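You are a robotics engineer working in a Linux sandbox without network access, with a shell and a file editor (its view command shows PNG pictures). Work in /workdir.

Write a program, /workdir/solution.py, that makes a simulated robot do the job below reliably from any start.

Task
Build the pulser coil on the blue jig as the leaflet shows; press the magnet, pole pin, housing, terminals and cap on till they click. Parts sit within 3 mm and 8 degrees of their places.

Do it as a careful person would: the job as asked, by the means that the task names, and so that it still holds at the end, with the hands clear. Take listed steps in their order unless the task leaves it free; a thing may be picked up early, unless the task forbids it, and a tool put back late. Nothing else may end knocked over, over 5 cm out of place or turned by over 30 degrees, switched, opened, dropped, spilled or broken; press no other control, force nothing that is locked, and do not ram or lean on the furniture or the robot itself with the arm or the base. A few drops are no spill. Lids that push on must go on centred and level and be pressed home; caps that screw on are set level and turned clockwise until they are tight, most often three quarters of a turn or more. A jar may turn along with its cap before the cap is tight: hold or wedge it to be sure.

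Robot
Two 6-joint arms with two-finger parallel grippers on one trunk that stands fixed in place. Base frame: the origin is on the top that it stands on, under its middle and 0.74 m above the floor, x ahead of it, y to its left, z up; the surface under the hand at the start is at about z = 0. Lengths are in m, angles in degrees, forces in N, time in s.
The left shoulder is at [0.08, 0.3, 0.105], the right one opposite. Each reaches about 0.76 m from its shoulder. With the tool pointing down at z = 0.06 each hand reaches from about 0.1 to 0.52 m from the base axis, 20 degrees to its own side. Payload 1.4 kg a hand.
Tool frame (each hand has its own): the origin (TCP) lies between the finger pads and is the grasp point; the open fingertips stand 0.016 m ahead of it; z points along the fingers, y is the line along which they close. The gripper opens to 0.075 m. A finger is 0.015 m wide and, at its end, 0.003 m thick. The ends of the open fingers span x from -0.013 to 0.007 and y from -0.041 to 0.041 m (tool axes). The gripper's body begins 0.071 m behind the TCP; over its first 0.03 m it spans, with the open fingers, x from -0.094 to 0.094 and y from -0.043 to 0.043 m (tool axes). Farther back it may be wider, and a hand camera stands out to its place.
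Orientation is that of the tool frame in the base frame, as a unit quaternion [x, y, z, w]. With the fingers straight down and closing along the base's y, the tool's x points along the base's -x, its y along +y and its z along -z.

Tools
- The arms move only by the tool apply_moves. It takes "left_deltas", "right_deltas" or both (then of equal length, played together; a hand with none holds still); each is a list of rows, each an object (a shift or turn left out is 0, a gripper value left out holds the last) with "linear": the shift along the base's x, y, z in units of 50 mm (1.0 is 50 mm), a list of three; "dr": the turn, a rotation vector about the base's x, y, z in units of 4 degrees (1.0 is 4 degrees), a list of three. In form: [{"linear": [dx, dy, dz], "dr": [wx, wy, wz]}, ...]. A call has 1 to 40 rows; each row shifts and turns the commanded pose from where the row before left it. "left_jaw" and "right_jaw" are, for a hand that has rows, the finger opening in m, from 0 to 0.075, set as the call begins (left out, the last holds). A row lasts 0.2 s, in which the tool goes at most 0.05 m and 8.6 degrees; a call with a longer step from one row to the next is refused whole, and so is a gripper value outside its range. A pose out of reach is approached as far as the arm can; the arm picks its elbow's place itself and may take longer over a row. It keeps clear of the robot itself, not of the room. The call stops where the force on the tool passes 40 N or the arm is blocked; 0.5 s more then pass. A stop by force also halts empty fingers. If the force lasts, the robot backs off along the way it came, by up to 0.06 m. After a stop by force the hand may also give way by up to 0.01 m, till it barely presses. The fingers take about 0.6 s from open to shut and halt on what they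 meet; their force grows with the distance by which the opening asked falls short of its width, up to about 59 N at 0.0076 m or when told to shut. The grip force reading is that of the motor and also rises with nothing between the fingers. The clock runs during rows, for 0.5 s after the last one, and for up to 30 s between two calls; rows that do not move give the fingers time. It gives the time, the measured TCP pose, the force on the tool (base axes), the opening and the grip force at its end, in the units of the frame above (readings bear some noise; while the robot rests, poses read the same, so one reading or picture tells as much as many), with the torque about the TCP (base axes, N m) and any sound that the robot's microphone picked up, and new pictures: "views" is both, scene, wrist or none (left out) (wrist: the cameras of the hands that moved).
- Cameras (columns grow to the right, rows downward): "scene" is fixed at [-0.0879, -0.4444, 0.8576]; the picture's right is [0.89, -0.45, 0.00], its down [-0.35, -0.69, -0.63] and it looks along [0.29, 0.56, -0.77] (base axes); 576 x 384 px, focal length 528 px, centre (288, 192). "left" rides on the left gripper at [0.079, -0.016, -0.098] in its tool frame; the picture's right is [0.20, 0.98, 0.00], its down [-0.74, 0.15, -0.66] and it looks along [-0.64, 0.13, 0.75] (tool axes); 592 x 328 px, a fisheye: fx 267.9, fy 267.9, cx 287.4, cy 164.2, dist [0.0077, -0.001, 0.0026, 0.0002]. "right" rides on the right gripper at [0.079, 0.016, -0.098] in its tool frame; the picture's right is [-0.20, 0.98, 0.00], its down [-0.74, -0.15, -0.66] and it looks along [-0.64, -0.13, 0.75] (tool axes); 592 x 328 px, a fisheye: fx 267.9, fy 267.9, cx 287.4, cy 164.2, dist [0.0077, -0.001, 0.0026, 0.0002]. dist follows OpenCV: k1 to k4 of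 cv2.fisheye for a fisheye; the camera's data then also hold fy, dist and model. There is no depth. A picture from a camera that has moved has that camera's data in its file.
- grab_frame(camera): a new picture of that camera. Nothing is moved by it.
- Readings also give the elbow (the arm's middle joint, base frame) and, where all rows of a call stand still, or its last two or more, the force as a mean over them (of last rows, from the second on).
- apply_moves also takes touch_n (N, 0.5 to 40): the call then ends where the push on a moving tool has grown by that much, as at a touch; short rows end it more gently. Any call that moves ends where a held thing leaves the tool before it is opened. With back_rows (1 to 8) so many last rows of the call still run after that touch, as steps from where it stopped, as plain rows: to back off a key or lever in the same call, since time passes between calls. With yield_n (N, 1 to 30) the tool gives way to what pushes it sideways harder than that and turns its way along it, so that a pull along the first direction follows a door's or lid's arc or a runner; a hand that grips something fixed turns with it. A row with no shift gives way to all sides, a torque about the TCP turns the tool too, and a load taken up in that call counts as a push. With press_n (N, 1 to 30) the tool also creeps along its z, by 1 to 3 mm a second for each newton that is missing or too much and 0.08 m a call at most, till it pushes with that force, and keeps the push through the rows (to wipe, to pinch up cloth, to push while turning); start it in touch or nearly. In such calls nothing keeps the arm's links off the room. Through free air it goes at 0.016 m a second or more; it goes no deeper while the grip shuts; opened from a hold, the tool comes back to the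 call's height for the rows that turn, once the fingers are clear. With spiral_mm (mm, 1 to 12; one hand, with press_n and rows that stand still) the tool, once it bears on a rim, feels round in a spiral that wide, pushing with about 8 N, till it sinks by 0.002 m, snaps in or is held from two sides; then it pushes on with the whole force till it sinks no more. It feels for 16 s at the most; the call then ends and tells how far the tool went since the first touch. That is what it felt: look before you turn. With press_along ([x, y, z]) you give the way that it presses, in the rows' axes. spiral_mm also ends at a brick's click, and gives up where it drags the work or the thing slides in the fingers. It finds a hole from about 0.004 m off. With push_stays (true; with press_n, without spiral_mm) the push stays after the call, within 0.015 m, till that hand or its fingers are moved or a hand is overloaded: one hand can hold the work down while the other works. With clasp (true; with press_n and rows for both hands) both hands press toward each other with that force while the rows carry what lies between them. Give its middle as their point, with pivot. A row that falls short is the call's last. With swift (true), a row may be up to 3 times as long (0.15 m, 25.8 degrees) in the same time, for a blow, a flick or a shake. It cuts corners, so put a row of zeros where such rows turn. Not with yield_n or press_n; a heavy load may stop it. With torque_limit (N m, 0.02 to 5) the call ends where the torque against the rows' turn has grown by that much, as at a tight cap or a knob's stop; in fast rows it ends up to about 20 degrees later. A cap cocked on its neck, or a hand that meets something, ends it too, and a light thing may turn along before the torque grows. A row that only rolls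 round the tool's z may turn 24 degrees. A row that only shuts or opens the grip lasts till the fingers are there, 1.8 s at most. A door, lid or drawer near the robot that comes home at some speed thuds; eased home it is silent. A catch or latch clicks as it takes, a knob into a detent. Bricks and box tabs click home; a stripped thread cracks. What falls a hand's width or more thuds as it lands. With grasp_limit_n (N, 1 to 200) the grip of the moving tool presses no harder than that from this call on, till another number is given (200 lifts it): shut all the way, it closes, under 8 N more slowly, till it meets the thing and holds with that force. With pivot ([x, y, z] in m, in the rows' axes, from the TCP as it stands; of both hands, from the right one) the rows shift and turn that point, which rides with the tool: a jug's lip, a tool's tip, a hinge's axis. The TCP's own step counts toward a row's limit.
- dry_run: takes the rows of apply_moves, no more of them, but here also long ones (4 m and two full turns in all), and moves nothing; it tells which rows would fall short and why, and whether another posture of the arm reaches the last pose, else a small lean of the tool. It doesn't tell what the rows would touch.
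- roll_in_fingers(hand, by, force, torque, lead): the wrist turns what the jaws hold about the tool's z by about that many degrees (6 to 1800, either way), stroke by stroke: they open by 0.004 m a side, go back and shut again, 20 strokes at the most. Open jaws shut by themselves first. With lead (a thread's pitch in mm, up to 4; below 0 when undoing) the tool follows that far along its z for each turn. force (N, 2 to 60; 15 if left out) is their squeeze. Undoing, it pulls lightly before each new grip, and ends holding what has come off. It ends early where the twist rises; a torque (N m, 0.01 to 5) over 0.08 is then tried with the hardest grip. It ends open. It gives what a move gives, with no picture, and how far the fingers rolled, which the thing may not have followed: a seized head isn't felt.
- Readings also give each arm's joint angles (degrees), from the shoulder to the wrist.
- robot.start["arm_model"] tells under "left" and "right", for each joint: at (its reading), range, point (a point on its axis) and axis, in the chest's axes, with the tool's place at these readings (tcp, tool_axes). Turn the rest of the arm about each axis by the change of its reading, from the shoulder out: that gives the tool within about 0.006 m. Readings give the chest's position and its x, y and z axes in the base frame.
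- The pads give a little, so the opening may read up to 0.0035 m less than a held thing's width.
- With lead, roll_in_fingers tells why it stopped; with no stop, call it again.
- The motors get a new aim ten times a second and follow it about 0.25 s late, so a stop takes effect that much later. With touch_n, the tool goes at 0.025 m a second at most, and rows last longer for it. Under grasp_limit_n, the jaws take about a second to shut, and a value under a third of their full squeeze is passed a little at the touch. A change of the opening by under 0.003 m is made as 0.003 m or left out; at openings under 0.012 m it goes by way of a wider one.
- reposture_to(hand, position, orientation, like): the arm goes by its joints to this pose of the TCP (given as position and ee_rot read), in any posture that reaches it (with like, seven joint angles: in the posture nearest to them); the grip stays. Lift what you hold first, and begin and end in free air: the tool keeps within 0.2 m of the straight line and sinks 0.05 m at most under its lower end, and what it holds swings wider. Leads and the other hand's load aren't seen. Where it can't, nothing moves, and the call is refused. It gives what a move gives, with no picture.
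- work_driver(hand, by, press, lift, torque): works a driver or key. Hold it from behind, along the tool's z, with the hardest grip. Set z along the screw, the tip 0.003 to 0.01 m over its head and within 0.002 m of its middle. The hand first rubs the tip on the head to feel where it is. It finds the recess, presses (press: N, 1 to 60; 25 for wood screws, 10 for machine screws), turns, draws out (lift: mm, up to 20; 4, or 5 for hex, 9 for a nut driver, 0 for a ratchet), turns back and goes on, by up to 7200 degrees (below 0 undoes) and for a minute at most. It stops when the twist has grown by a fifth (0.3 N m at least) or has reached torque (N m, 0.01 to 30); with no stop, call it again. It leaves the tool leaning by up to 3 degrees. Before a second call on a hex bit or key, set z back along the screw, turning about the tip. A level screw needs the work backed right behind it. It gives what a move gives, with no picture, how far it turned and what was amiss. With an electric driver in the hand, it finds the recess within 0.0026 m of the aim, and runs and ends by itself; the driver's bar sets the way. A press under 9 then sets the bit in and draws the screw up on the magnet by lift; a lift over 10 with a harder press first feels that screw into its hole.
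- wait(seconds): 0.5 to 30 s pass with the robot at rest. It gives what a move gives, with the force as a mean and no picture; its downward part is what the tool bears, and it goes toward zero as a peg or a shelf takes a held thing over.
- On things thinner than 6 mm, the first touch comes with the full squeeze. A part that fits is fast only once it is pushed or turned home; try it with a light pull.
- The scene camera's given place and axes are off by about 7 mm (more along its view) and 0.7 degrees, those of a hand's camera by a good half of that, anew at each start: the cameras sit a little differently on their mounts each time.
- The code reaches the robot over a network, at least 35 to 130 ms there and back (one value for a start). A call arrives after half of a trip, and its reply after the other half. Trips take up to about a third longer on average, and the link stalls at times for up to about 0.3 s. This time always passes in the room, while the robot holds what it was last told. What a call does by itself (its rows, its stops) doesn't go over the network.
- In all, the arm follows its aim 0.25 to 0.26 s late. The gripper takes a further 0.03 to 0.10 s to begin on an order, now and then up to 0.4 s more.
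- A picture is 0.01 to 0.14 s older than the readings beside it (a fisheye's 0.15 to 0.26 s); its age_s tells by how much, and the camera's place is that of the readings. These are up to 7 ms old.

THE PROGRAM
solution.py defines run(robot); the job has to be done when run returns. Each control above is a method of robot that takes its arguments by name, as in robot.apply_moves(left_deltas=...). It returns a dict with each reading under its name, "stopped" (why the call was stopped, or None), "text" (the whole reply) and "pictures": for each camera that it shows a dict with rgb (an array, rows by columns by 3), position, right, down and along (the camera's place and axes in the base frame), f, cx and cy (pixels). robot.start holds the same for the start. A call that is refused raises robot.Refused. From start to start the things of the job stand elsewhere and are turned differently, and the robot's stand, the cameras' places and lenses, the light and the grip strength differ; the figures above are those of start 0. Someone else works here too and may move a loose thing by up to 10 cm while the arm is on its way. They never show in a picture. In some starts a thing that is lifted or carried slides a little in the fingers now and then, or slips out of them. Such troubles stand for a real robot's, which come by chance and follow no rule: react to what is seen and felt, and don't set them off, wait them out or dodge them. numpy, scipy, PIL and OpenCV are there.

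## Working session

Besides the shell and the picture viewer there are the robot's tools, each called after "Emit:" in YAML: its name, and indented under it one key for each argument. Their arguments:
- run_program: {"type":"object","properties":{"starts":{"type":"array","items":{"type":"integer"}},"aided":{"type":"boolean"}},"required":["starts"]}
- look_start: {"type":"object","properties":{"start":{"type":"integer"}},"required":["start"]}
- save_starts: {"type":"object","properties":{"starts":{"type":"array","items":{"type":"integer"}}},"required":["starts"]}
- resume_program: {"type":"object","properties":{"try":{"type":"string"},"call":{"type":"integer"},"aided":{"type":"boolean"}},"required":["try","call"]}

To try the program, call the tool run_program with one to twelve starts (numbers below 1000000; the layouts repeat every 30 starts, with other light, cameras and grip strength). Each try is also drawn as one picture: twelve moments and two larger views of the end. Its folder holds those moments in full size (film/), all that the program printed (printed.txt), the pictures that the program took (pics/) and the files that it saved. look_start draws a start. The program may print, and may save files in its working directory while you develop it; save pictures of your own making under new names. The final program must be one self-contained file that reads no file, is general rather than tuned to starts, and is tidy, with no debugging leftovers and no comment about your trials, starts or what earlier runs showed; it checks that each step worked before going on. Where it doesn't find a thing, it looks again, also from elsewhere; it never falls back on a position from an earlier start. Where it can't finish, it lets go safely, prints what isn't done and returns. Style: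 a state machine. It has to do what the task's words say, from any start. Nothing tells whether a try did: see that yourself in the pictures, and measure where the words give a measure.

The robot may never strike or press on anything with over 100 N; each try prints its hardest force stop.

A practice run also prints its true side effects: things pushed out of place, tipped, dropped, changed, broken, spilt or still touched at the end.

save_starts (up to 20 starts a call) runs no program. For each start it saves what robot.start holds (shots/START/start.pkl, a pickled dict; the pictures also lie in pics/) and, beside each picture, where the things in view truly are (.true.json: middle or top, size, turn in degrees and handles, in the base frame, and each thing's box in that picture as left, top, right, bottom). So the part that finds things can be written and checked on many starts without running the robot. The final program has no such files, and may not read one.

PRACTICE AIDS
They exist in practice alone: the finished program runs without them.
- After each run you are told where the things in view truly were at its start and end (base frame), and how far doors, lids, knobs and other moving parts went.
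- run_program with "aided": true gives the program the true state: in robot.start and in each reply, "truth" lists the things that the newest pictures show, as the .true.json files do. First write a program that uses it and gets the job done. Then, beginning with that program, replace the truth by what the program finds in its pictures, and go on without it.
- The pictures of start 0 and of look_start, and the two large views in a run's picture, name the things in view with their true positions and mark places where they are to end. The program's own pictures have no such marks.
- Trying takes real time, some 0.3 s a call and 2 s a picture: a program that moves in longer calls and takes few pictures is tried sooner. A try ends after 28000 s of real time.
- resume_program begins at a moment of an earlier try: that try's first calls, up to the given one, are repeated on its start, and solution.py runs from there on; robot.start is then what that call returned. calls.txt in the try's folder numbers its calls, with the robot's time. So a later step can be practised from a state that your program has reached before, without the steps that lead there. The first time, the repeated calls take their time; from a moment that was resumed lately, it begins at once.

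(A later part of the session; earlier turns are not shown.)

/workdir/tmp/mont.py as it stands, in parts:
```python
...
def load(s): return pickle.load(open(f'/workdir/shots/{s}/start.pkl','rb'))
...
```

View /workdir/tmp/s0.png

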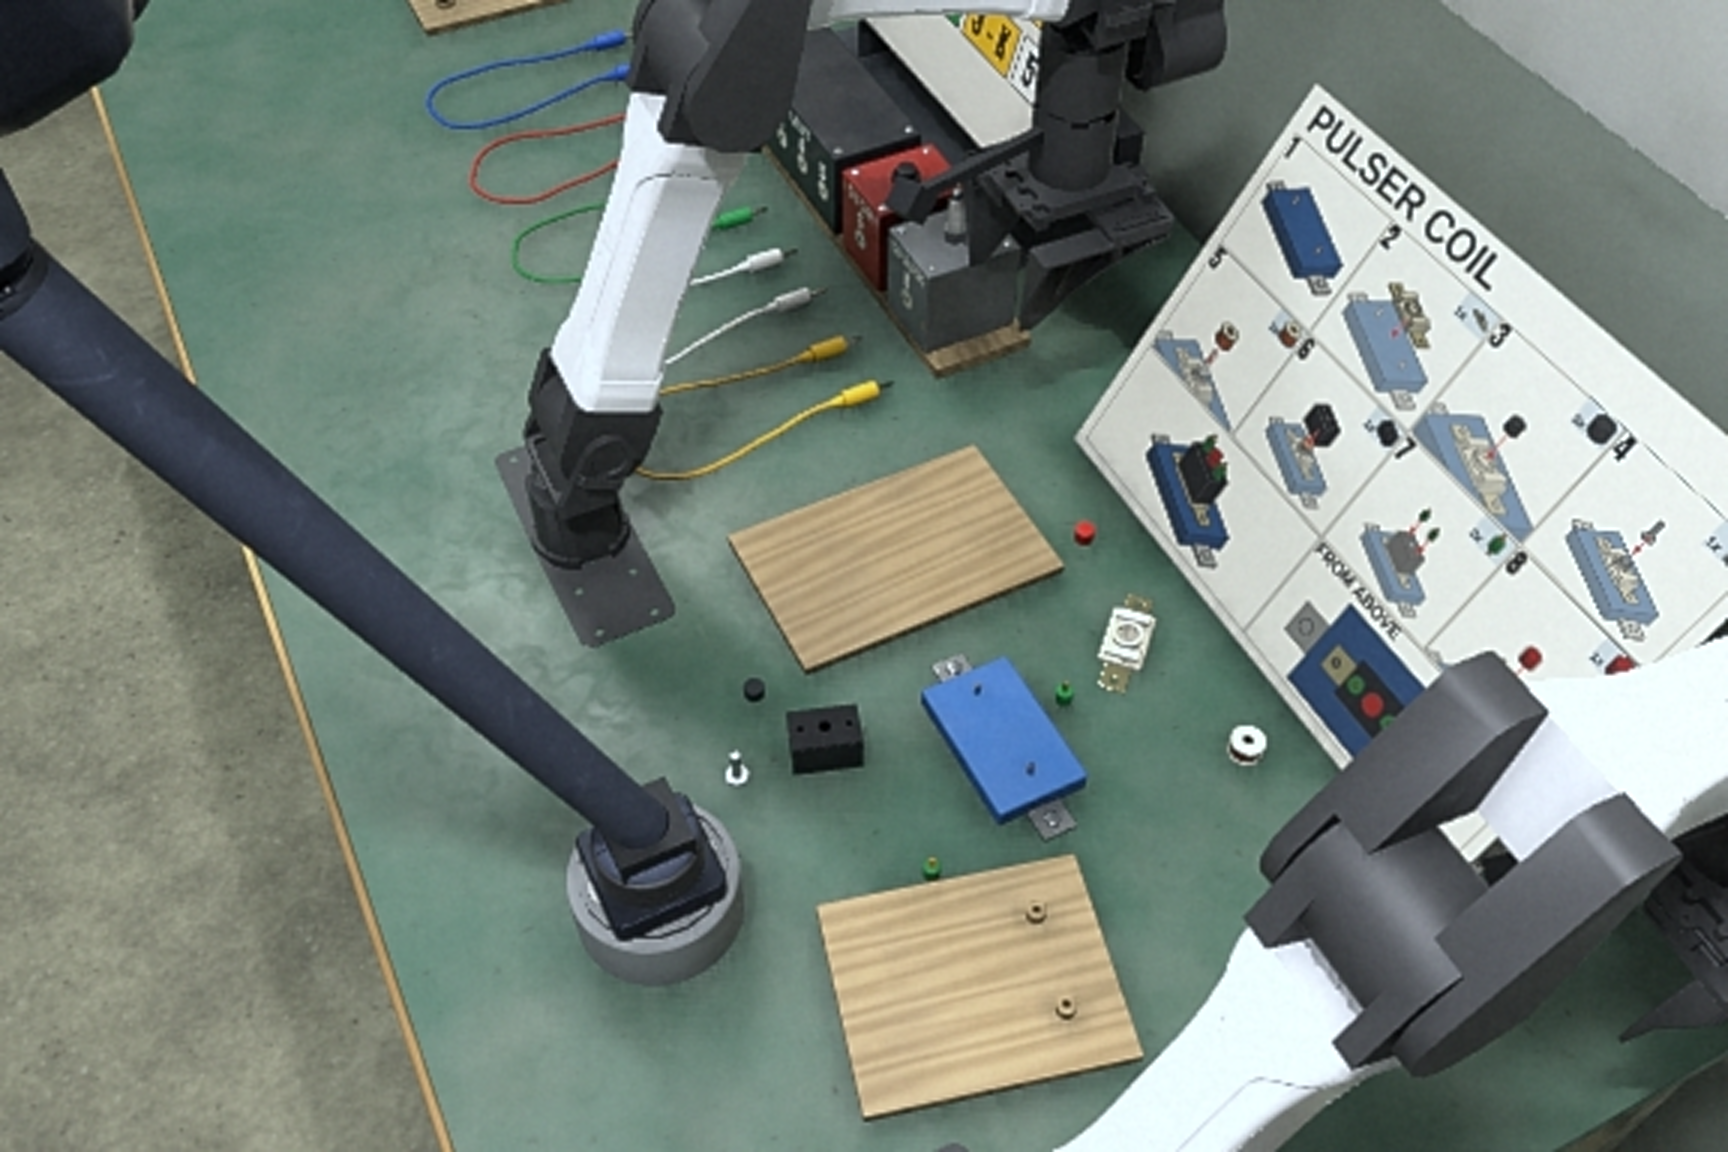

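View /workdir/tmp/m0.png

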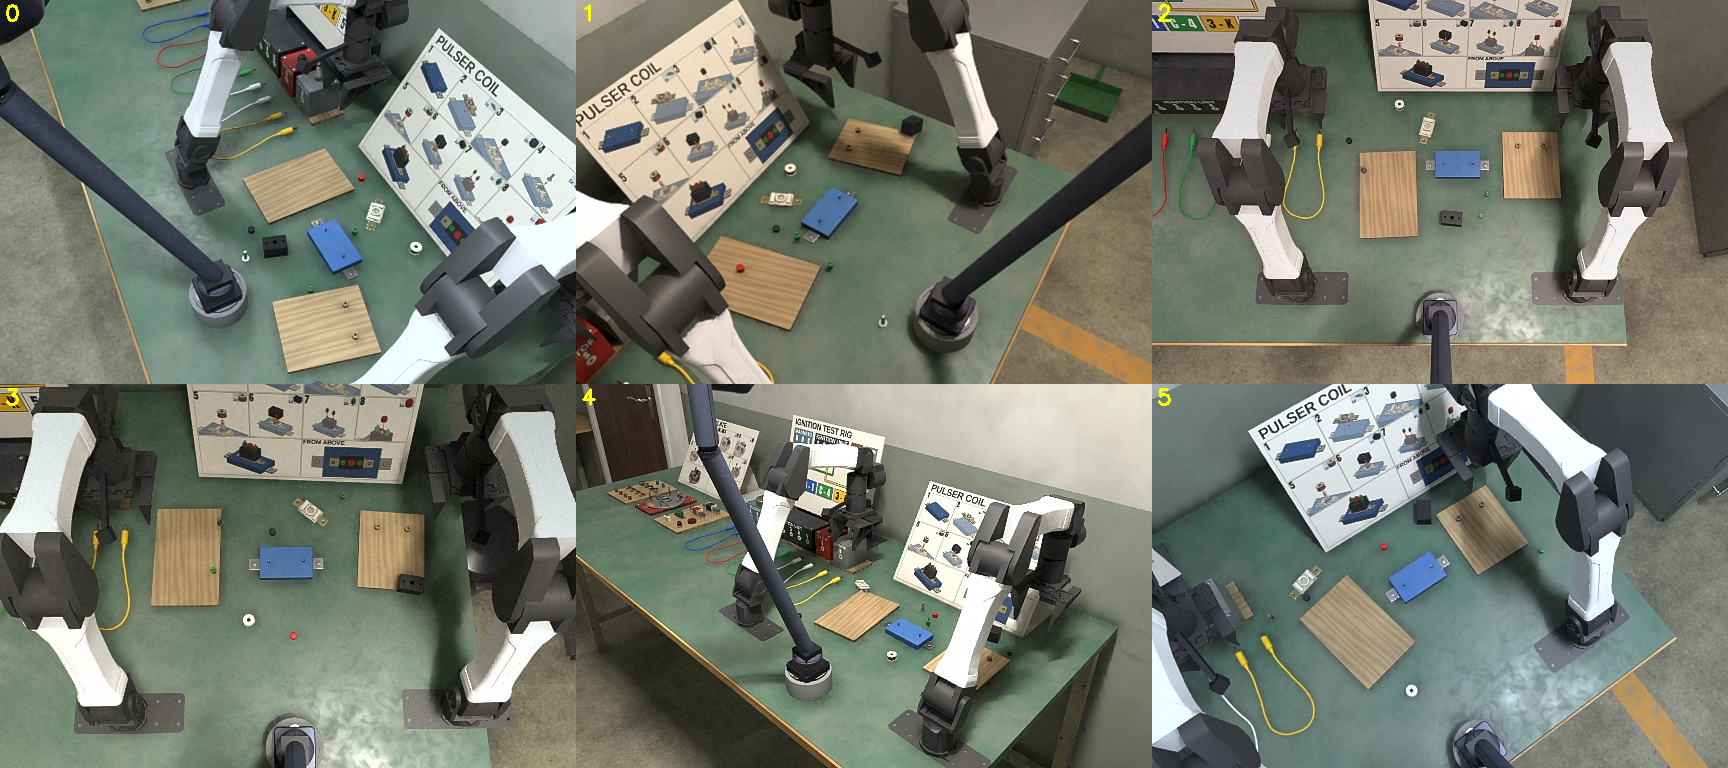

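View /workdir/tmp/m6.png

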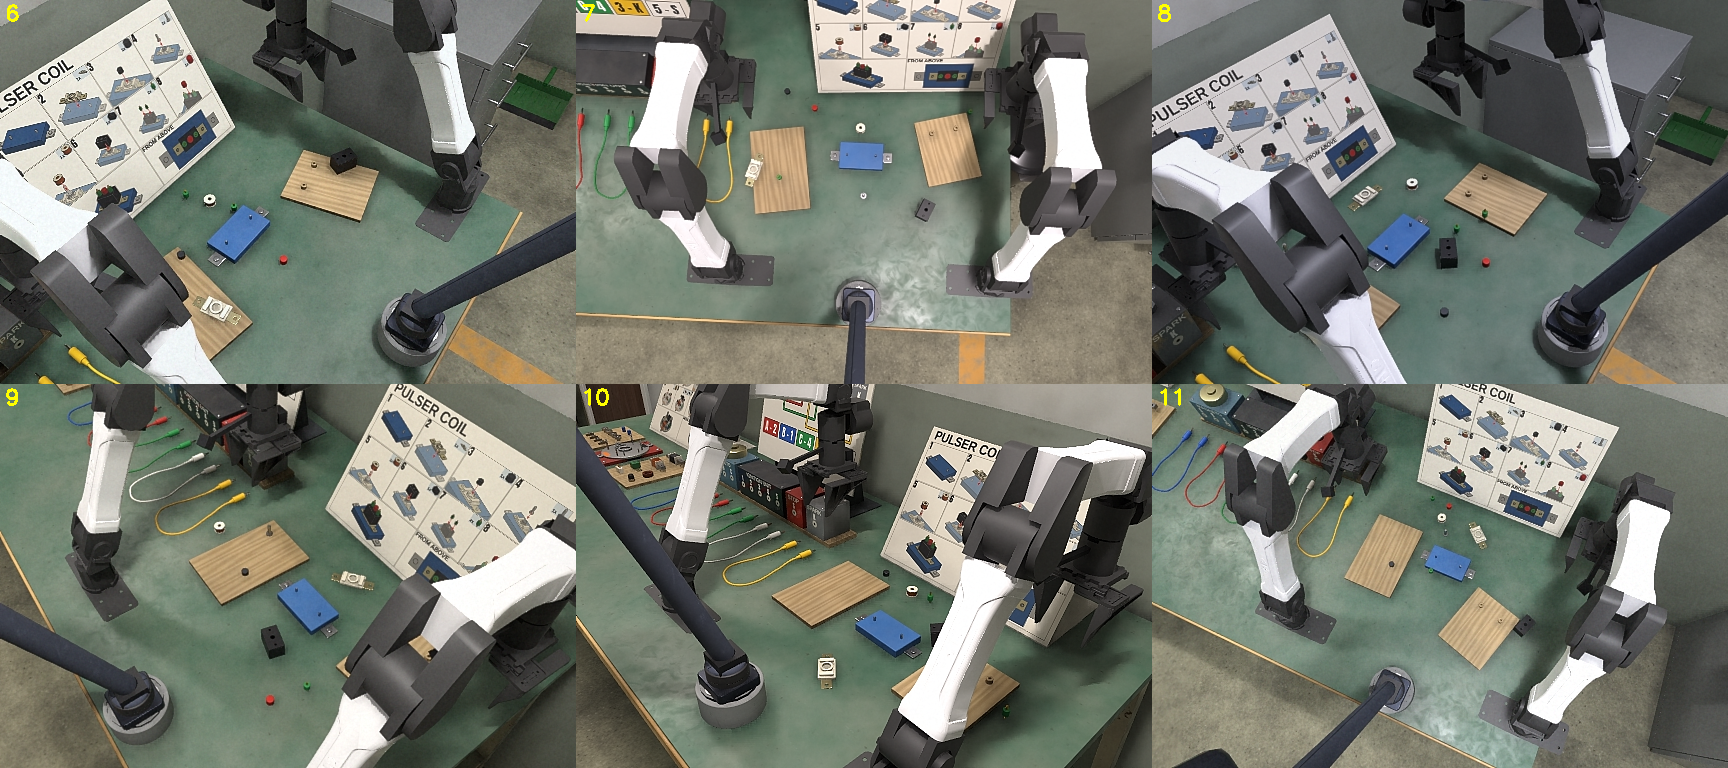

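View /workdir/tmp/m12.png

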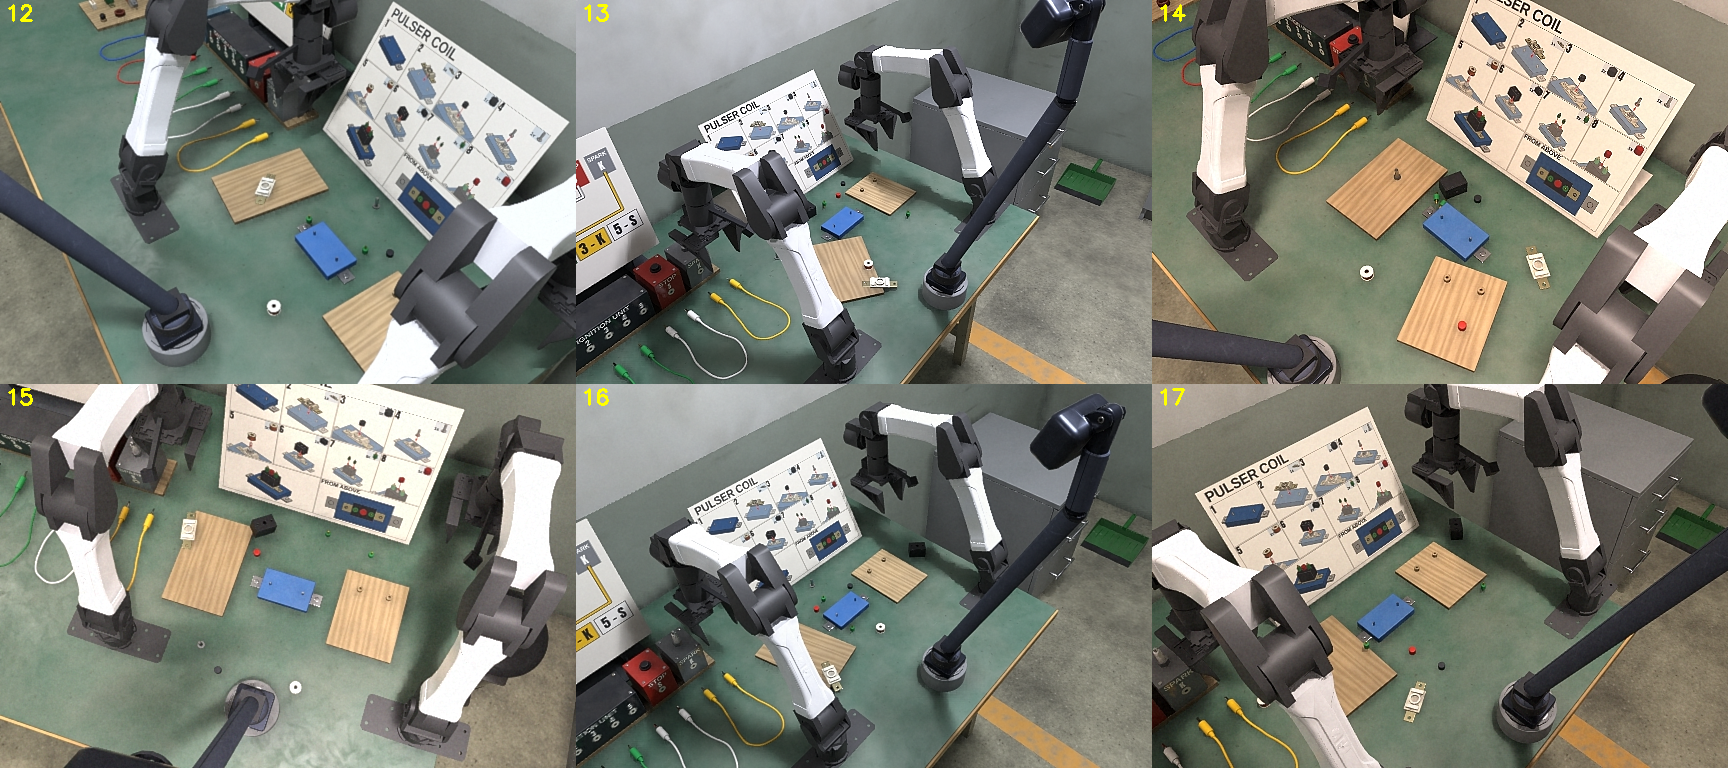

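View /workdir/tmp/m18.png

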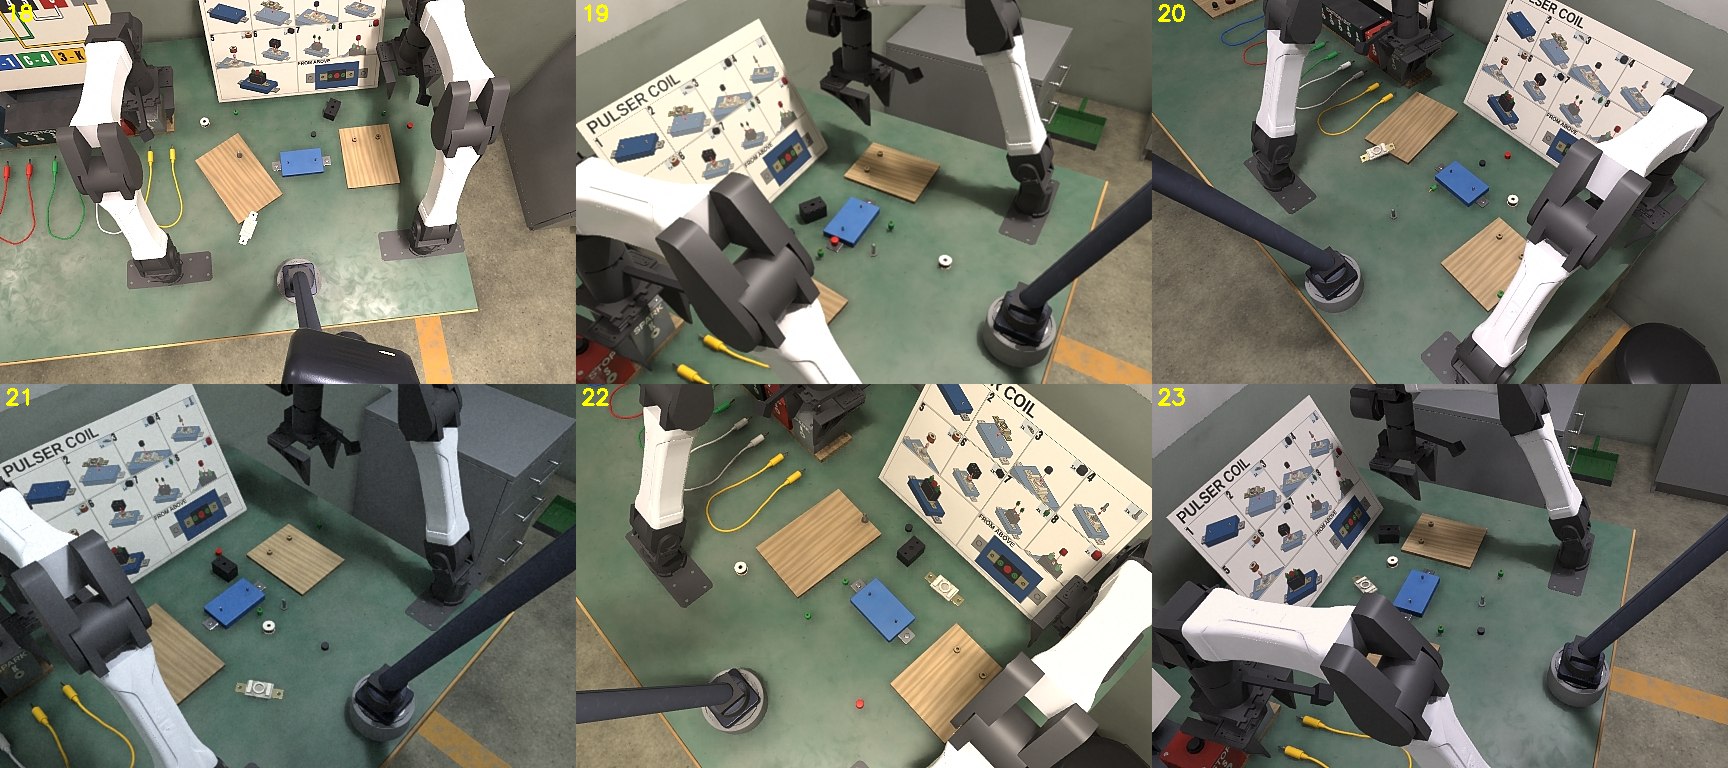

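View /workdir/tmp/m24.png

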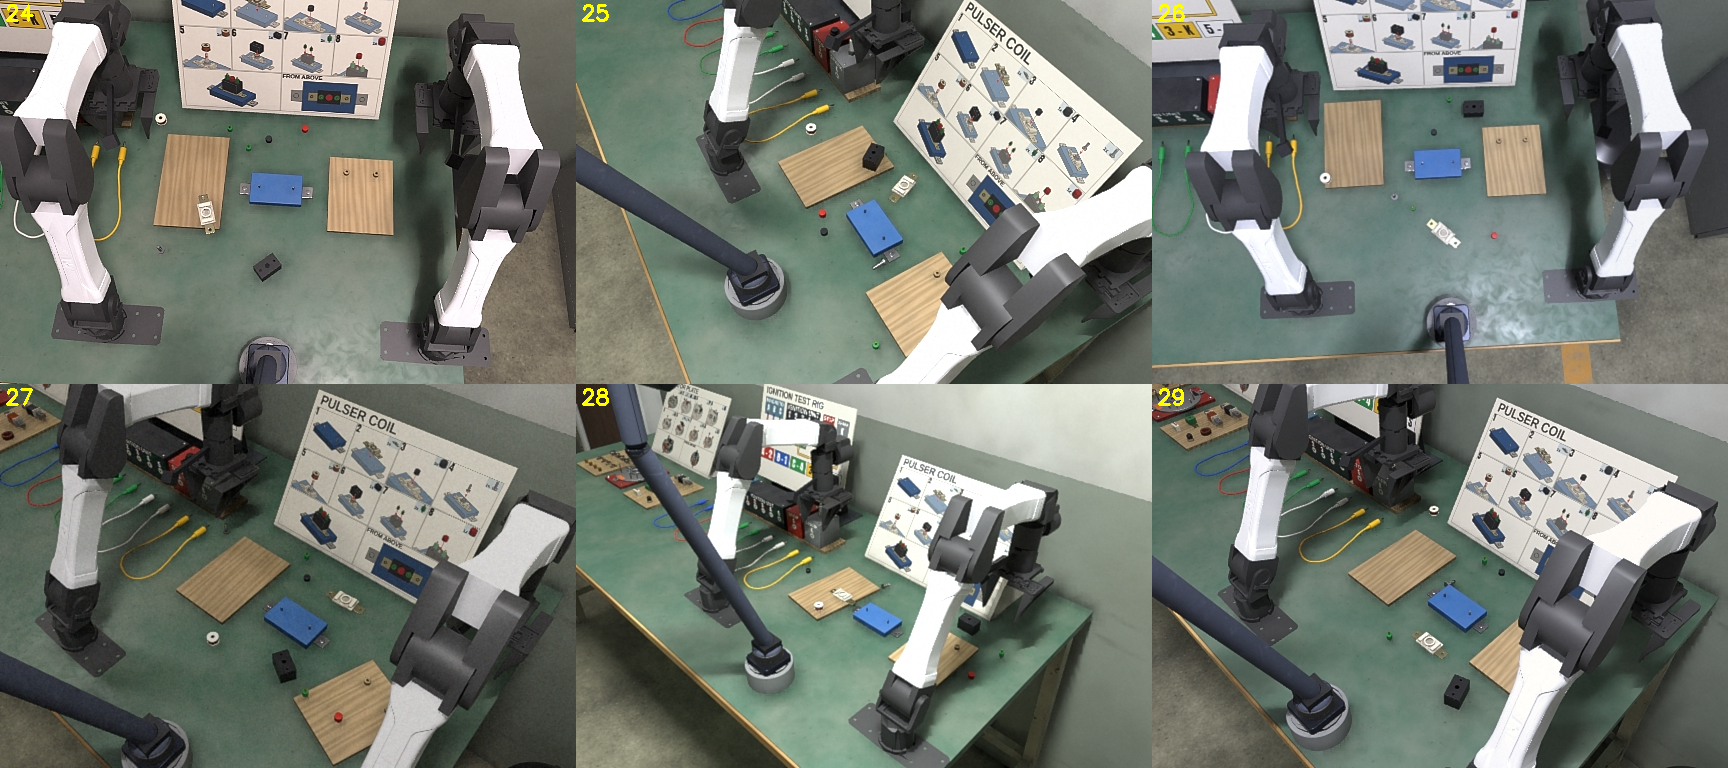

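```bash
cd /workdir; cat > tmp/tr.py <<'E'
import json,collections
by=collections.defaultdict(list)
for s in range(30):
    seen=set()
    for c in ['scene','left','right']:
        for t in json.load(open(f'shots/{s}/pics/000_{c}.true.json'))['things']:
            k=(t['name'],tuple(t.get('centre',t.get('top',[]))))
            if k in seen: continue
            seen.add(k); by[t['name']].append((s,t))
print({k:len(v) for k,v in by.items()})
for n in ['coil bracket','wound bobbin','round magnet','pole pin','coil housing','green terminal','red pole cap']:
    print(n, set(tuple(t['size']) for s,t in by[n]), set(t['tilt'] for s,t in by[n]))
    print('  '+' '.join(f"{s}:({t['centre'][0]*1000:.0f},{t['centre'][1]*1000:.0f},{t['foot_top_z'][0]*1000:.0f})"+(f"y{t['yaw']:.0f}" if 'coil' in n else '') for s,t in by[n]))
E
python3 tmp/tr.py
```

```text
{'coil bracket': 30, 'wound bobbin': 30, 'round magnet': 29, 'pole pin': 29, 'coil housing': 30, 'green terminal': 56, 'red pole cap': 30, 'yellow plug': 60, 'white plug': 60, 'long parts board': 26, 'yellow lead': 30, 'white lead': 30, 'green plug': 12, 'short parts board': 28}
coil bracket {(0.082, 0.029, 0.012)} {0, 9, 10, 11}
  0:(356,44,0)y43 1:(392,-68,0)y28 2:(432,30,0)y-14 3:(449,-41,0)y49 4:(376,203,-1)y65 5:(465,106,0)y106 6:(273,149,9)y-170 7:(295,262,9)y164 8:(469,-40,0)y-93 9:(448,8,0)y125 10:(152,-39,0)y-129 11:(449,-30,0)y47 12:(276,194,9)y42 13:(129,76,9)y38 14:(387,-137,0)y-124 15:(302,242,9)y-167 16:(180,177,9)y158 17:(166,108,0)y116 18:(138,106,-1)y153 19:(275,156,9)y-82 20:(263,206,0)y-19 21:(173,108,0)y-147 22:(403,-84,0)y95 23:(446,-73,0)y-30 24:(279,143,9)y18 25:(341,65,0)y23 26:(185,6,0)y48 27:(444,-30,0)y93 28:(295,84,9)y-91 29:(241,-12,0)y91
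wound bobbin {(0.022, 0.022, 0.013)} {0}
  0:(378,-63,0) 1:(425,-141,0) 2:(488,97,0) 3:(227,83,0) 4:(194,-68,0) 5:(157,47,0) 6:(433,-16,0) 7:(409,15,0) 8:(413,-120,0) 9:(317,279,0) 10:(420,22,0) 11:(454,78,0) 12:(152,-39,0) 13:(185,47,9) 14:(177,64,0) 15:(62,-64,0) 16:(188,-3,0) 17:(368,290,0) 18:(428,196,0) 19:(151,-83,0) 20:(385,-97,0) 21:(252,6,0) 22:(151,193,0) 23:(421,-155,0) 24:(484,264,0) 25:(250,292,0) 26:(318,258,9) 27:(214,102,0) 28:(222,92,9) 29:(531,266,0)
round magnet {(0.014, 0.014, 0.01)} {0, 180}
  0:(114,117,0) 1:(355,-6,0) 2:(398,213,0) 3:(407,37,0) 5:(434,120,0) 6:(390,108,9) 7:(494,199,0) 8:(184,82,0) 9:(290,141,9) 10:(430,107,0) 11:(277,140,9) 12:(384,-58,0) 13:(454,-177,0) 14:(421,29,0) 15:(49,88,0) 16:(342,-60,0) 17:(178,21,0) 18:(364,-80,0) 19:(427,-14,0) 20:(415,20,0) 21:(150,-35,0) 22:(439,48,0) 23:(189,-45,0) 24:(453,33,0) 25:(155,51,0) 26:(416,15,0) 27:(443,65,0) 28:(319,243,0) 29:(482,13,0)
pole pin {(0.014, 0.014, 0.025)} {0, 99, 100}
  0:(78,64,0) 1:(85,52,0) 2:(324,175,9) 3:(425,141,9) 4:(406,7,0) 5:(436,198,0) 6:(492,150,0) 8:(489,148,0) 9:(388,200,9) 10:(433,-165,0) 11:(417,51,0) 12:(436,45,0) 13:(387,156,0) 14:(351,172,9) 15:(85,136,0) 16:(421,2,0) 17:(421,237,-5) 18:(325,113,9) 19:(271,-45,0) 20:(180,49,0) 21:(268,-51,0) 22:(387,115,9) 23:(208,-113,0) 24:(203,224,0) 25:(207,-60,-6) 26:(272,109,0) 27:(440,292,0) 28:(413,40,-7) 29:(383,69,-5)
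coil housing {(0.045, 0.029, 0.03)} {0, 11, 13, 19, 90}
  0:(136,55,0)y-18 1:(270,-379,0)y85 2:(212,-26,0)y-96 3:(289,-226,9)y79 4:(421,-190,0)y107 5:(450,-181,0)y147 6:(275,-239,9)y-115 7:(217,-145,0)y156 8:(247,-14,0)y-50 9:(241,-20,0)y73 10:(349,-119,0)y134 11:(264,-225,0)y-22 12:(408,-137,0)y83 13:(447,-17,0)y-8 14:(408,79,0)y-21 15:(354,96,0)y131 16:(289,-280,0)y44 17:(405,-288,0)y137 18:(423,-135,0)y-30 19:(416,-75,0)y-121 20:(452,-244,0)y-12 21:(416,-33,0)y3 22:(404,7,0)y-178 23:(460,-224,0)y-159 24:(179,15,0)y130 25:(319,146,9)y-144 26:(463,-78,0)y-92 27:(249,-40,0)y-120 28:(419,-214,0)y89 29:(195,-126,0)y19
green terminal {(0.011, 0.011, 0.025)} {0, 91}
  0:(291,19,0) 0:(154,-55,0) 1:(306,-8,0) 1:(219,11,0) 2:(269,-106,0) 3:(323,151,9) 3:(479,-107,0) 4:(356,-49,0) 4:(389,-261,0) 5:(231,-273,0) 5:(241,-335,0) 6:(477,2,0) 6:(383,-28,0) 7:(278,199,9) 7:(461,-247,0) 8:(269,-72,0) 8:(243,-127,9) 9:(313,-221,9) 9:(238,-120,0) 10:(287,-294,0) 10:(425,-21,0) 11:(302,41,0) 11:(496,124,0) 12:(347,-32,0) 12:(301,77,4) 13:(428,-66,0) 14:(368,68,-3) 14:(370,86,-2) 15:(381,-36,0) 15:(363,-133,0) 16:(357,23,0) 17:(311,90,9) 17:(242,-188,0) 18:(444,113,0) 18:(398,-266,0) 19:(348,7,0) 19:(270,-112,0) 20:(288,44,-2) 20:(203,-225,9) 21:(365,-265,0) 21:(287,-6,0) 22:(183,38,0) 22:(275,43,0) 23:(193,-197,0) 23:(261,-17,0) 24:(469,116,0) 24:(427,73,0) 25:(127,-185,0) 25:(352,-115,0) 26:(490,-24,0) 27:(229,-103,9) 27:(486,100,0) 28:(385,-323,0) 28:(359,-122,0) 29:(478,58,0) 29:(196,50,0)
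red pole cap {(0.014, 0.014, 0.012)} {0, 1}
  0:(379,135,0) 1:(348,102,9) 2:(527,-313,0) 3:(197,-2,0) 4:(403,-35,0) 5:(437,-69,0) 6:(243,7,0) 7:(455,129,0) 8:(185,-42,0) 9:(177,-103,0) 10:(413,-120,0) 11:(495,74,0) 12:(323,-262,0) 13:(428,-125,0) 14:(216,-118,9) 15:(298,92,0) 16:(350,56,0) 17:(244,33,0) 18:(360,-329,0) 19:(340,-27,7) 20:(473,-5,0) 21:(468,-61,0) 22:(150,-137,0) 23:(486,99,0) 24:(482,-41,0) 25:(171,87,0) 26:(174,-104,0) 27:(231,-170,9) 28:(290,-309,0) 29:(463,-93,0)
```

```bash
cd /workdir; cat >> tmp/tr.py <<'E'
print()
for n in ['coil bracket','wound bobbin','round magnet','pole pin','coil housing','green terminal','red pole cap']:
    for s,t in by[n]:
        if t['tilt']>1: print(s,n,t['centre'],t['yaw'],t['tilt'],t['foot_top_z'])
for n in ['long parts board','short parts board']:
    print(n,by[n][0][1]['size'],' '.join(f"{s}:({t['centre'][0]*1000:.0f},{t['centre'][1]*1000:.0f})y{t['yaw']:.0f}" for s,t in by[n]))
import pickle
for s in range(0,30):
    d=pickle.load(open(f'shots/{s}/start.pkl','rb'))
    p=d['pictures']
    print(s,d['left_position'],d['right_position'],p['scene']['position'],p['scene']['f'],p['left']['f'],p['left']['cx'],p['left']['rgb'].shape,p['left'].get('model'),p['right']['f'])
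E
python3 tmp/tr.py | tail -n +16
```

```text
4 coil bracket [0.376, 0.203, 0.012] 65.0 11 [-0.001, 0.024]
18 coil bracket [0.138, 0.106, 0.011] 153.0 10 [-0.001, 0.023]
20 coil bracket [0.263, 0.206, 0.012] -19.0 9 [0.0, 0.025]
5 round magnet [0.434, 0.12, 0.005] -178.0 180 [0.0, 0.01]
17 pole pin [0.421, 0.237, 0.005] -47.0 100 [-0.005, 0.015]
25 pole pin [0.207, -0.06, 0.005] 86.0 99 [-0.006, 0.017]
28 pole pin [0.413, 0.04, 0.005] 73.0 100 [-0.007, 0.017]
29 pole pin [0.383, 0.069, 0.005] -94.0 100 [-0.005, 0.015]
1 coil housing [0.27, -0.379, 0.023] 85.0 19 [0.0, 0.046]
5 coil housing [0.45, -0.181, 0.015] 147.0 90 [0.0, 0.029]
10 coil housing [0.349, -0.119, 0.02] 134.0 11 [0.0, 0.04]
14 coil housing [0.408, 0.079, 0.015] -21.0 90 [0.0, 0.029]
15 coil housing [0.354, 0.096, 0.02] 131.0 13 [0.0, 0.04]
14 green terminal [0.368, 0.068, 0.005] 103.0 91 [-0.003, 0.013]
14 green terminal [0.37, 0.086, 0.005] 131.0 91 [-0.002, 0.013]
20 green terminal [0.288, 0.044, 0.005] -90.0 91 [-0.002, 0.013]
long parts board [0.13, 0.2, 0.009] 0:(250,180)y-90 2:(271,118)y-88 3:(358,205)y-91 4:(267,113)y-83 6:(323,177)y-100 7:(299,203)y-82 8:(350,180)y-90 9:(317,168)y-92 10:(300,130)y-90 11:(296,171)y-90 12:(291,205)y-97 13:(225,82)y-126 14:(327,173)y-86 15:(250,180)y-90 16:(275,166)y-76 17:(331,151)y-93 18:(270,121)y-61 20:(379,216)y-79 21:(350,180)y-90 22:(294,140)y-92 24:(350,180)y-90 25:(250,180)y-90 26:(399,197)y-90 27:(350,180)y-90 28:(299,118)y-97 29:(350,180)y-90
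short parts board [0.13, 0.16, 0.018] 1:(318,-294)y-76 2:(340,-210)y-90 3:(364,-199)y-95 4:(290,-210)y-90 5:(352,-262)y-92 6:(271,-187)y-75 7:(367,-196)y-76 8:(258,-190)y-89 9:(387,-174)y-84 10:(277,-208)y-90 11:(218,-126)y-106 12:(290,-160)y-90 13:(340,-210)y-90 15:(240,-160)y-90 16:(290,-160)y-90 17:(340,-160)y-90 18:(290,-210)y-90 19:(340,-260)y-90 20:(251,-167)y-92 21:(340,-160)y-90 22:(290,-210)y-90 23:(340,-260)y-90 24:(340,-160)y-90 25:(240,-160)y-90 26:(340,-160)y-90 27:(264,-179)y-112 28:(290,-210)y-90 29:(340,-160)y-90
0 [0.396, 0.2968, 0.1101] [0.3978, -0.2964, 0.1181] [-0.0879 -0.4444  0.8576] 527.5 267.9 287.4 (328, 592, 3) fisheye 267.9
1 [0.3969, 0.2968, 0.1103] [0.3976, -0.2965, 0.1184] [-0.1122  0.413   0.7992] 527.5 267.9 287.4 (328, 592, 3) fisheye 267.9
2 [0.3981, 0.2968, 0.1097] [0.3983, -0.2965, 0.1178] [0.0272 0.0069 1.0521] 472.4 267.9 287.4 (328, 592, 3) fisheye 267.9
3 [0.3984, 0.2965, 0.1075] [0.397, -0.2971, 0.1188] [0.0685 0.002  0.926 ] 481.1 267.9 287.4 (328, 592, 3) fisheye 267.9
4 [0.3984, 0.2965, 0.1096] [0.3979, -0.2968, 0.118] [-0.5525 -0.6919  0.7612] 527.5 267.9 287.4 (328, 592, 3) fisheye 267.9
5 [0.3967, 0.2967, 0.1188] [0.3993, -0.2972, 0.1258] [0.0734 0.0324 1.0192] 517.0 267.9 287.4 (328, 592, 3) fisheye 267.9
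6 [0.3985, 0.2964, 0.1066] [0.3974, -0.2968, 0.118] [-0.0407  0.3917  0.7981] 527.5 267.9 287.4 (328, 592, 3) fisheye 267.9
7 [0.3975, 0.2961, 0.11] [0.3973, -0.2964, 0.1182] [ 1.1180e-01 -3.0000e-04  1.0021e+00] 420.3 267.9 287.4 (328, 592, 3) fisheye 267.9
8 [0.3931, 0.2968, 0.111] [0.3981, -0.2965, 0.1176] [-0.0992  0.4609  0.7555] 527.5 267.9 287.4 (328, 592, 3) fisheye 267.9
9 [0.397, 0.297, 0.1095] [0.3972, -0.2963, 0.1178] [-0.0271 -0.4217  0.7815] 527.5 267.9 287.4 (328, 592, 3) fisheye 267.9
10 [0.397, 0.2966, 0.1087] [0.3987, -0.2966, 0.1166] [-0.2458 -0.5537  0.6035] 527.5 267.9 287.4 (328, 592, 3) fisheye 267.9
11 [0.3959, 0.2964, 0.1102] [0.3977, -0.2964, 0.118] [ 0.0064 -0.1134  0.918 ] 378.0 267.9 287.4 (328, 592, 3) fisheye 267.9
12 [0.3965, 0.2964, 0.1096] [0.3973, -0.2969, 0.1177] [-0.0548 -0.4218  0.7747] 527.5 267.9 287.4 (328, 592, 3) fisheye 267.9
13 [0.3964, 0.2964, 0.1097] [0.3969, -0.2967, 0.1184] [-0.3647  0.7629  0.9327] 527.5 267.9 287.4 (328, 592, 3) fisheye 267.9
14 [0.3966, 0.2965, 0.1041] [0.3982, -0.2964, 0.1164] [-0.0297 -0.3128  0.8035] 527.5 267.9 287.4 (328, 592, 3) fisheye 267.9
15 [0.3968, 0.297, 0.114] [0.3969, -0.2965, 0.1183] [-0.0425 -0.0765  1.0314] 527.5 267.9 287.4 (328, 592, 3) fisheye 267.9
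16 [0.3973, 0.2963, 0.1094] [0.3976, -0.297, 0.1175] [-0.3321  0.627   1.0049] 527.5 267.9 287.4 (328, 592, 3) fisheye 267.9
17 [0.3991, 0.2966, 0.1157] [0.3975, -0.2967, 0.1181] [-0.1629  0.4246  0.8305] 506.5 267.9 287.4 (328, 592, 3) fisheye 267.9
18 [0.3954, 0.2967, 0.1102] [0.3978, -0.2963, 0.118] [-0.0682  0.0227  0.991 ] 421.0 267.9 287.4 (328, 592, 3) fisheye 267.9
19 [0.3979, 0.2964, 0.107] [0.3971, -0.297, 0.119] [-0.0104  0.5032  0.7143] 527.5 267.9 287.4 (328, 592, 3) fisheye 267.9
20 [0.3972, 0.2968, 0.1102] [0.3975, -0.2968, 0.1184] [-0.1159 -0.4097  0.8112] 468.5 267.9 287.4 (328, 592, 3) fisheye 267.9
21 [0.3983, 0.2969, 0.1174] [0.3989, -0.2969, 0.1254] [-0.1704  0.403   0.7882] 527.5 267.9 287.4 (328, 592, 3) fisheye 267.9
22 [0.3984, 0.2968, 0.109] [0.3976, -0.2964, 0.1179] [ 0.0648 -0.2514  0.9027] 527.5 267.9 287.4 (328, 592, 3) fisheye 267.9
23 [0.3966, 0.2967, 0.1104] [0.3981, -0.2972, 0.1179] [0.0591 0.5407 0.8083] 517.4 267.9 287.4 (328, 592, 3) fisheye 267.9
24 [0.3981, 0.2965, 0.1076] [0.3978, -0.2968, 0.1169] [-0.046  -0.0291  0.9941] 527.5 267.9 287.4 (328, 592, 3) fisheye 267.9
25 [0.395, 0.2964, 0.113] [0.397, -0.2965, 0.1182] [-0.039  -0.4338  0.8583] 527.5 267.9 287.4 (328, 592, 3) fisheye 267.9
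26 [0.3982, 0.2962, 0.1031] [0.3985, -0.2966, 0.1171] [0.0676 0.0248 0.9819] 458.6 267.9 287.4 (328, 592, 3) fisheye 267.9
27 [0.3972, 0.2972, 0.1098] [0.3983, -0.2967, 0.1183] [-0.1327 -0.3746  0.7982] 527.5 267.9 287.4 (328, 592, 3) fisheye 267.9
28 [0.3933, 0.2964, 0.11] [0.3983, -0.2965, 0.1176] [-0.4466 -0.7065  0.8093] 527.5 267.9 287.4 (328, 592, 3) fisheye 267.9
29 [0.3979, 0.2971, 0.1226] [0.3988, -0.297, 0.1259] [-0.1798 -0.4553  0.7886] 527.5 267.9 287.4 (328, 592, 3) fisheye 267.9
```

Emit:
look_start:
  start: 14

```text
clock: 0.0
left_position: [0.3966, 0.2965, 0.1041]
left_ee_rot: [-0.001, 1.0, -0.002, -0.013]
left_ft_force: [0.2, -1.0, -0.4]
left_wrist_torque: [0.02, 0.0, 0.02]
left_gripper_width: 0.0751
left_gripper_force: 0.0
left_joint angles: [0.4, 25.7, 0.0, 77.9, 77.8, 89.7, 0.5]
left_elbow: [0.1951, 0.2992, 0.3432]
right_position: [0.3982, -0.2964, 0.1164]
right_ee_rot: [-0.001, 1.0, 0.003, -0.018]
right_ft_force: [-0.2, -0.2, 0.9]
right_wrist_torque: [0.03, -0.01, -0.01]
right_gripper_width: 0.0751
right_gripper_force: 0.1
right_joint angles: [0.4, 26.8, 0.0, 73.8, 81.5, 89.7, 0.3]
right_elbow: [0.1989, -0.2991, 0.3411]
chest position: [-0.0001, -0.0001, 0.1052]
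chest axes: [[1.0, 0.0, 0.0], [0.0, 1.0, 0.0], [0.0, 0.0, 1.0]]
pictures: runs/003_start14/pics/000_scene.png, runs/003_start14/pics/000_right.png, runs/003_start14/pics/000_left.png
```

```bash
cd /workdir; python3 -c "
import cv2,numpy as np
im=cv2.imread('runs/003_start14/pics/000_scene.png')
cv2.imwrite('tmp/a.png',cv2.resize(im,None,fx=2,fy=2,interpolation=cv2.INTER_CUBIC))"; ls runs runs/*
cat > solution.py <<'E'
import numpy as np, cv2, pickle
from scipy.spatial.transform import Rotation as Rot

def run(robot):
    r=robot.start
    print([k for k in dir(robot) if not k.startswith('_')])
    print(r.keys()); print(r.get('truth'))
    cmd={h:[np.array(r[h+'_position']),Rot.from_quat(r[h+'_ee_rot'])] for h in ('left','right')}
    def go(h,p,R,views='wrist',**kw):
        p0,R0=cmd[h]
        dp=np.array(p)-p0; dr=(R*R0.inv()).as_rotvec(degrees=True)
        n=int(max(np.linalg.norm(dp)/0.03,np.linalg.norm(dr)/6,1))+1
        rows=[{'linear':list(dp/n/0.05),'dr':list(dr/n/4)}]*n+[{}]*2
        r=robot.apply_moves(**{h+'_deltas':rows},views=views,**kw)
        cmd[h]=[np.array(p),R]
        print(h,p,R.as_quat().round(3)); print(r['text'])
        return r
    D=Rot.from_quat([0,1,0,0])
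    def ori(yaw,pitch=0): return Rot.from_euler('z',yaw,degrees=True)*Rot.from_euler('y',pitch,degrees=True)*D
    go('right',[0.3,-0.3,0.2],ori(0))
    r=go('right',[0.36,-0.1,0.16],ori(10,-10),views='both')
    print(r.keys()); print(r['truth'])
    go('right',[0.40,-0.05,0.10],ori(10,-10))
    go('right',[0.40,0.06,0.10],ori(10,-10))
    go('right',[0.42,0.06,0.17],ori(10,-10))
    go('right',[0.42,-0.05,0.17],ori(10,-10))
    go('right',[0.42,-0.15,0.17],ori(10,-10))
    go('right',[0.25,-0.01,0.12],ori(0,0),views='both')
    go('right',[0.25,-0.01,0.06],ori(0,0),views='both')
    go('right',[0.356,0.044,0.06],ori(43,0),views='both')
    go('right',[0.136,0.055,0.08],ori(70,0),views='both')
E
```

```text
runs:
003_start14

runs/003_start14:
pics
```

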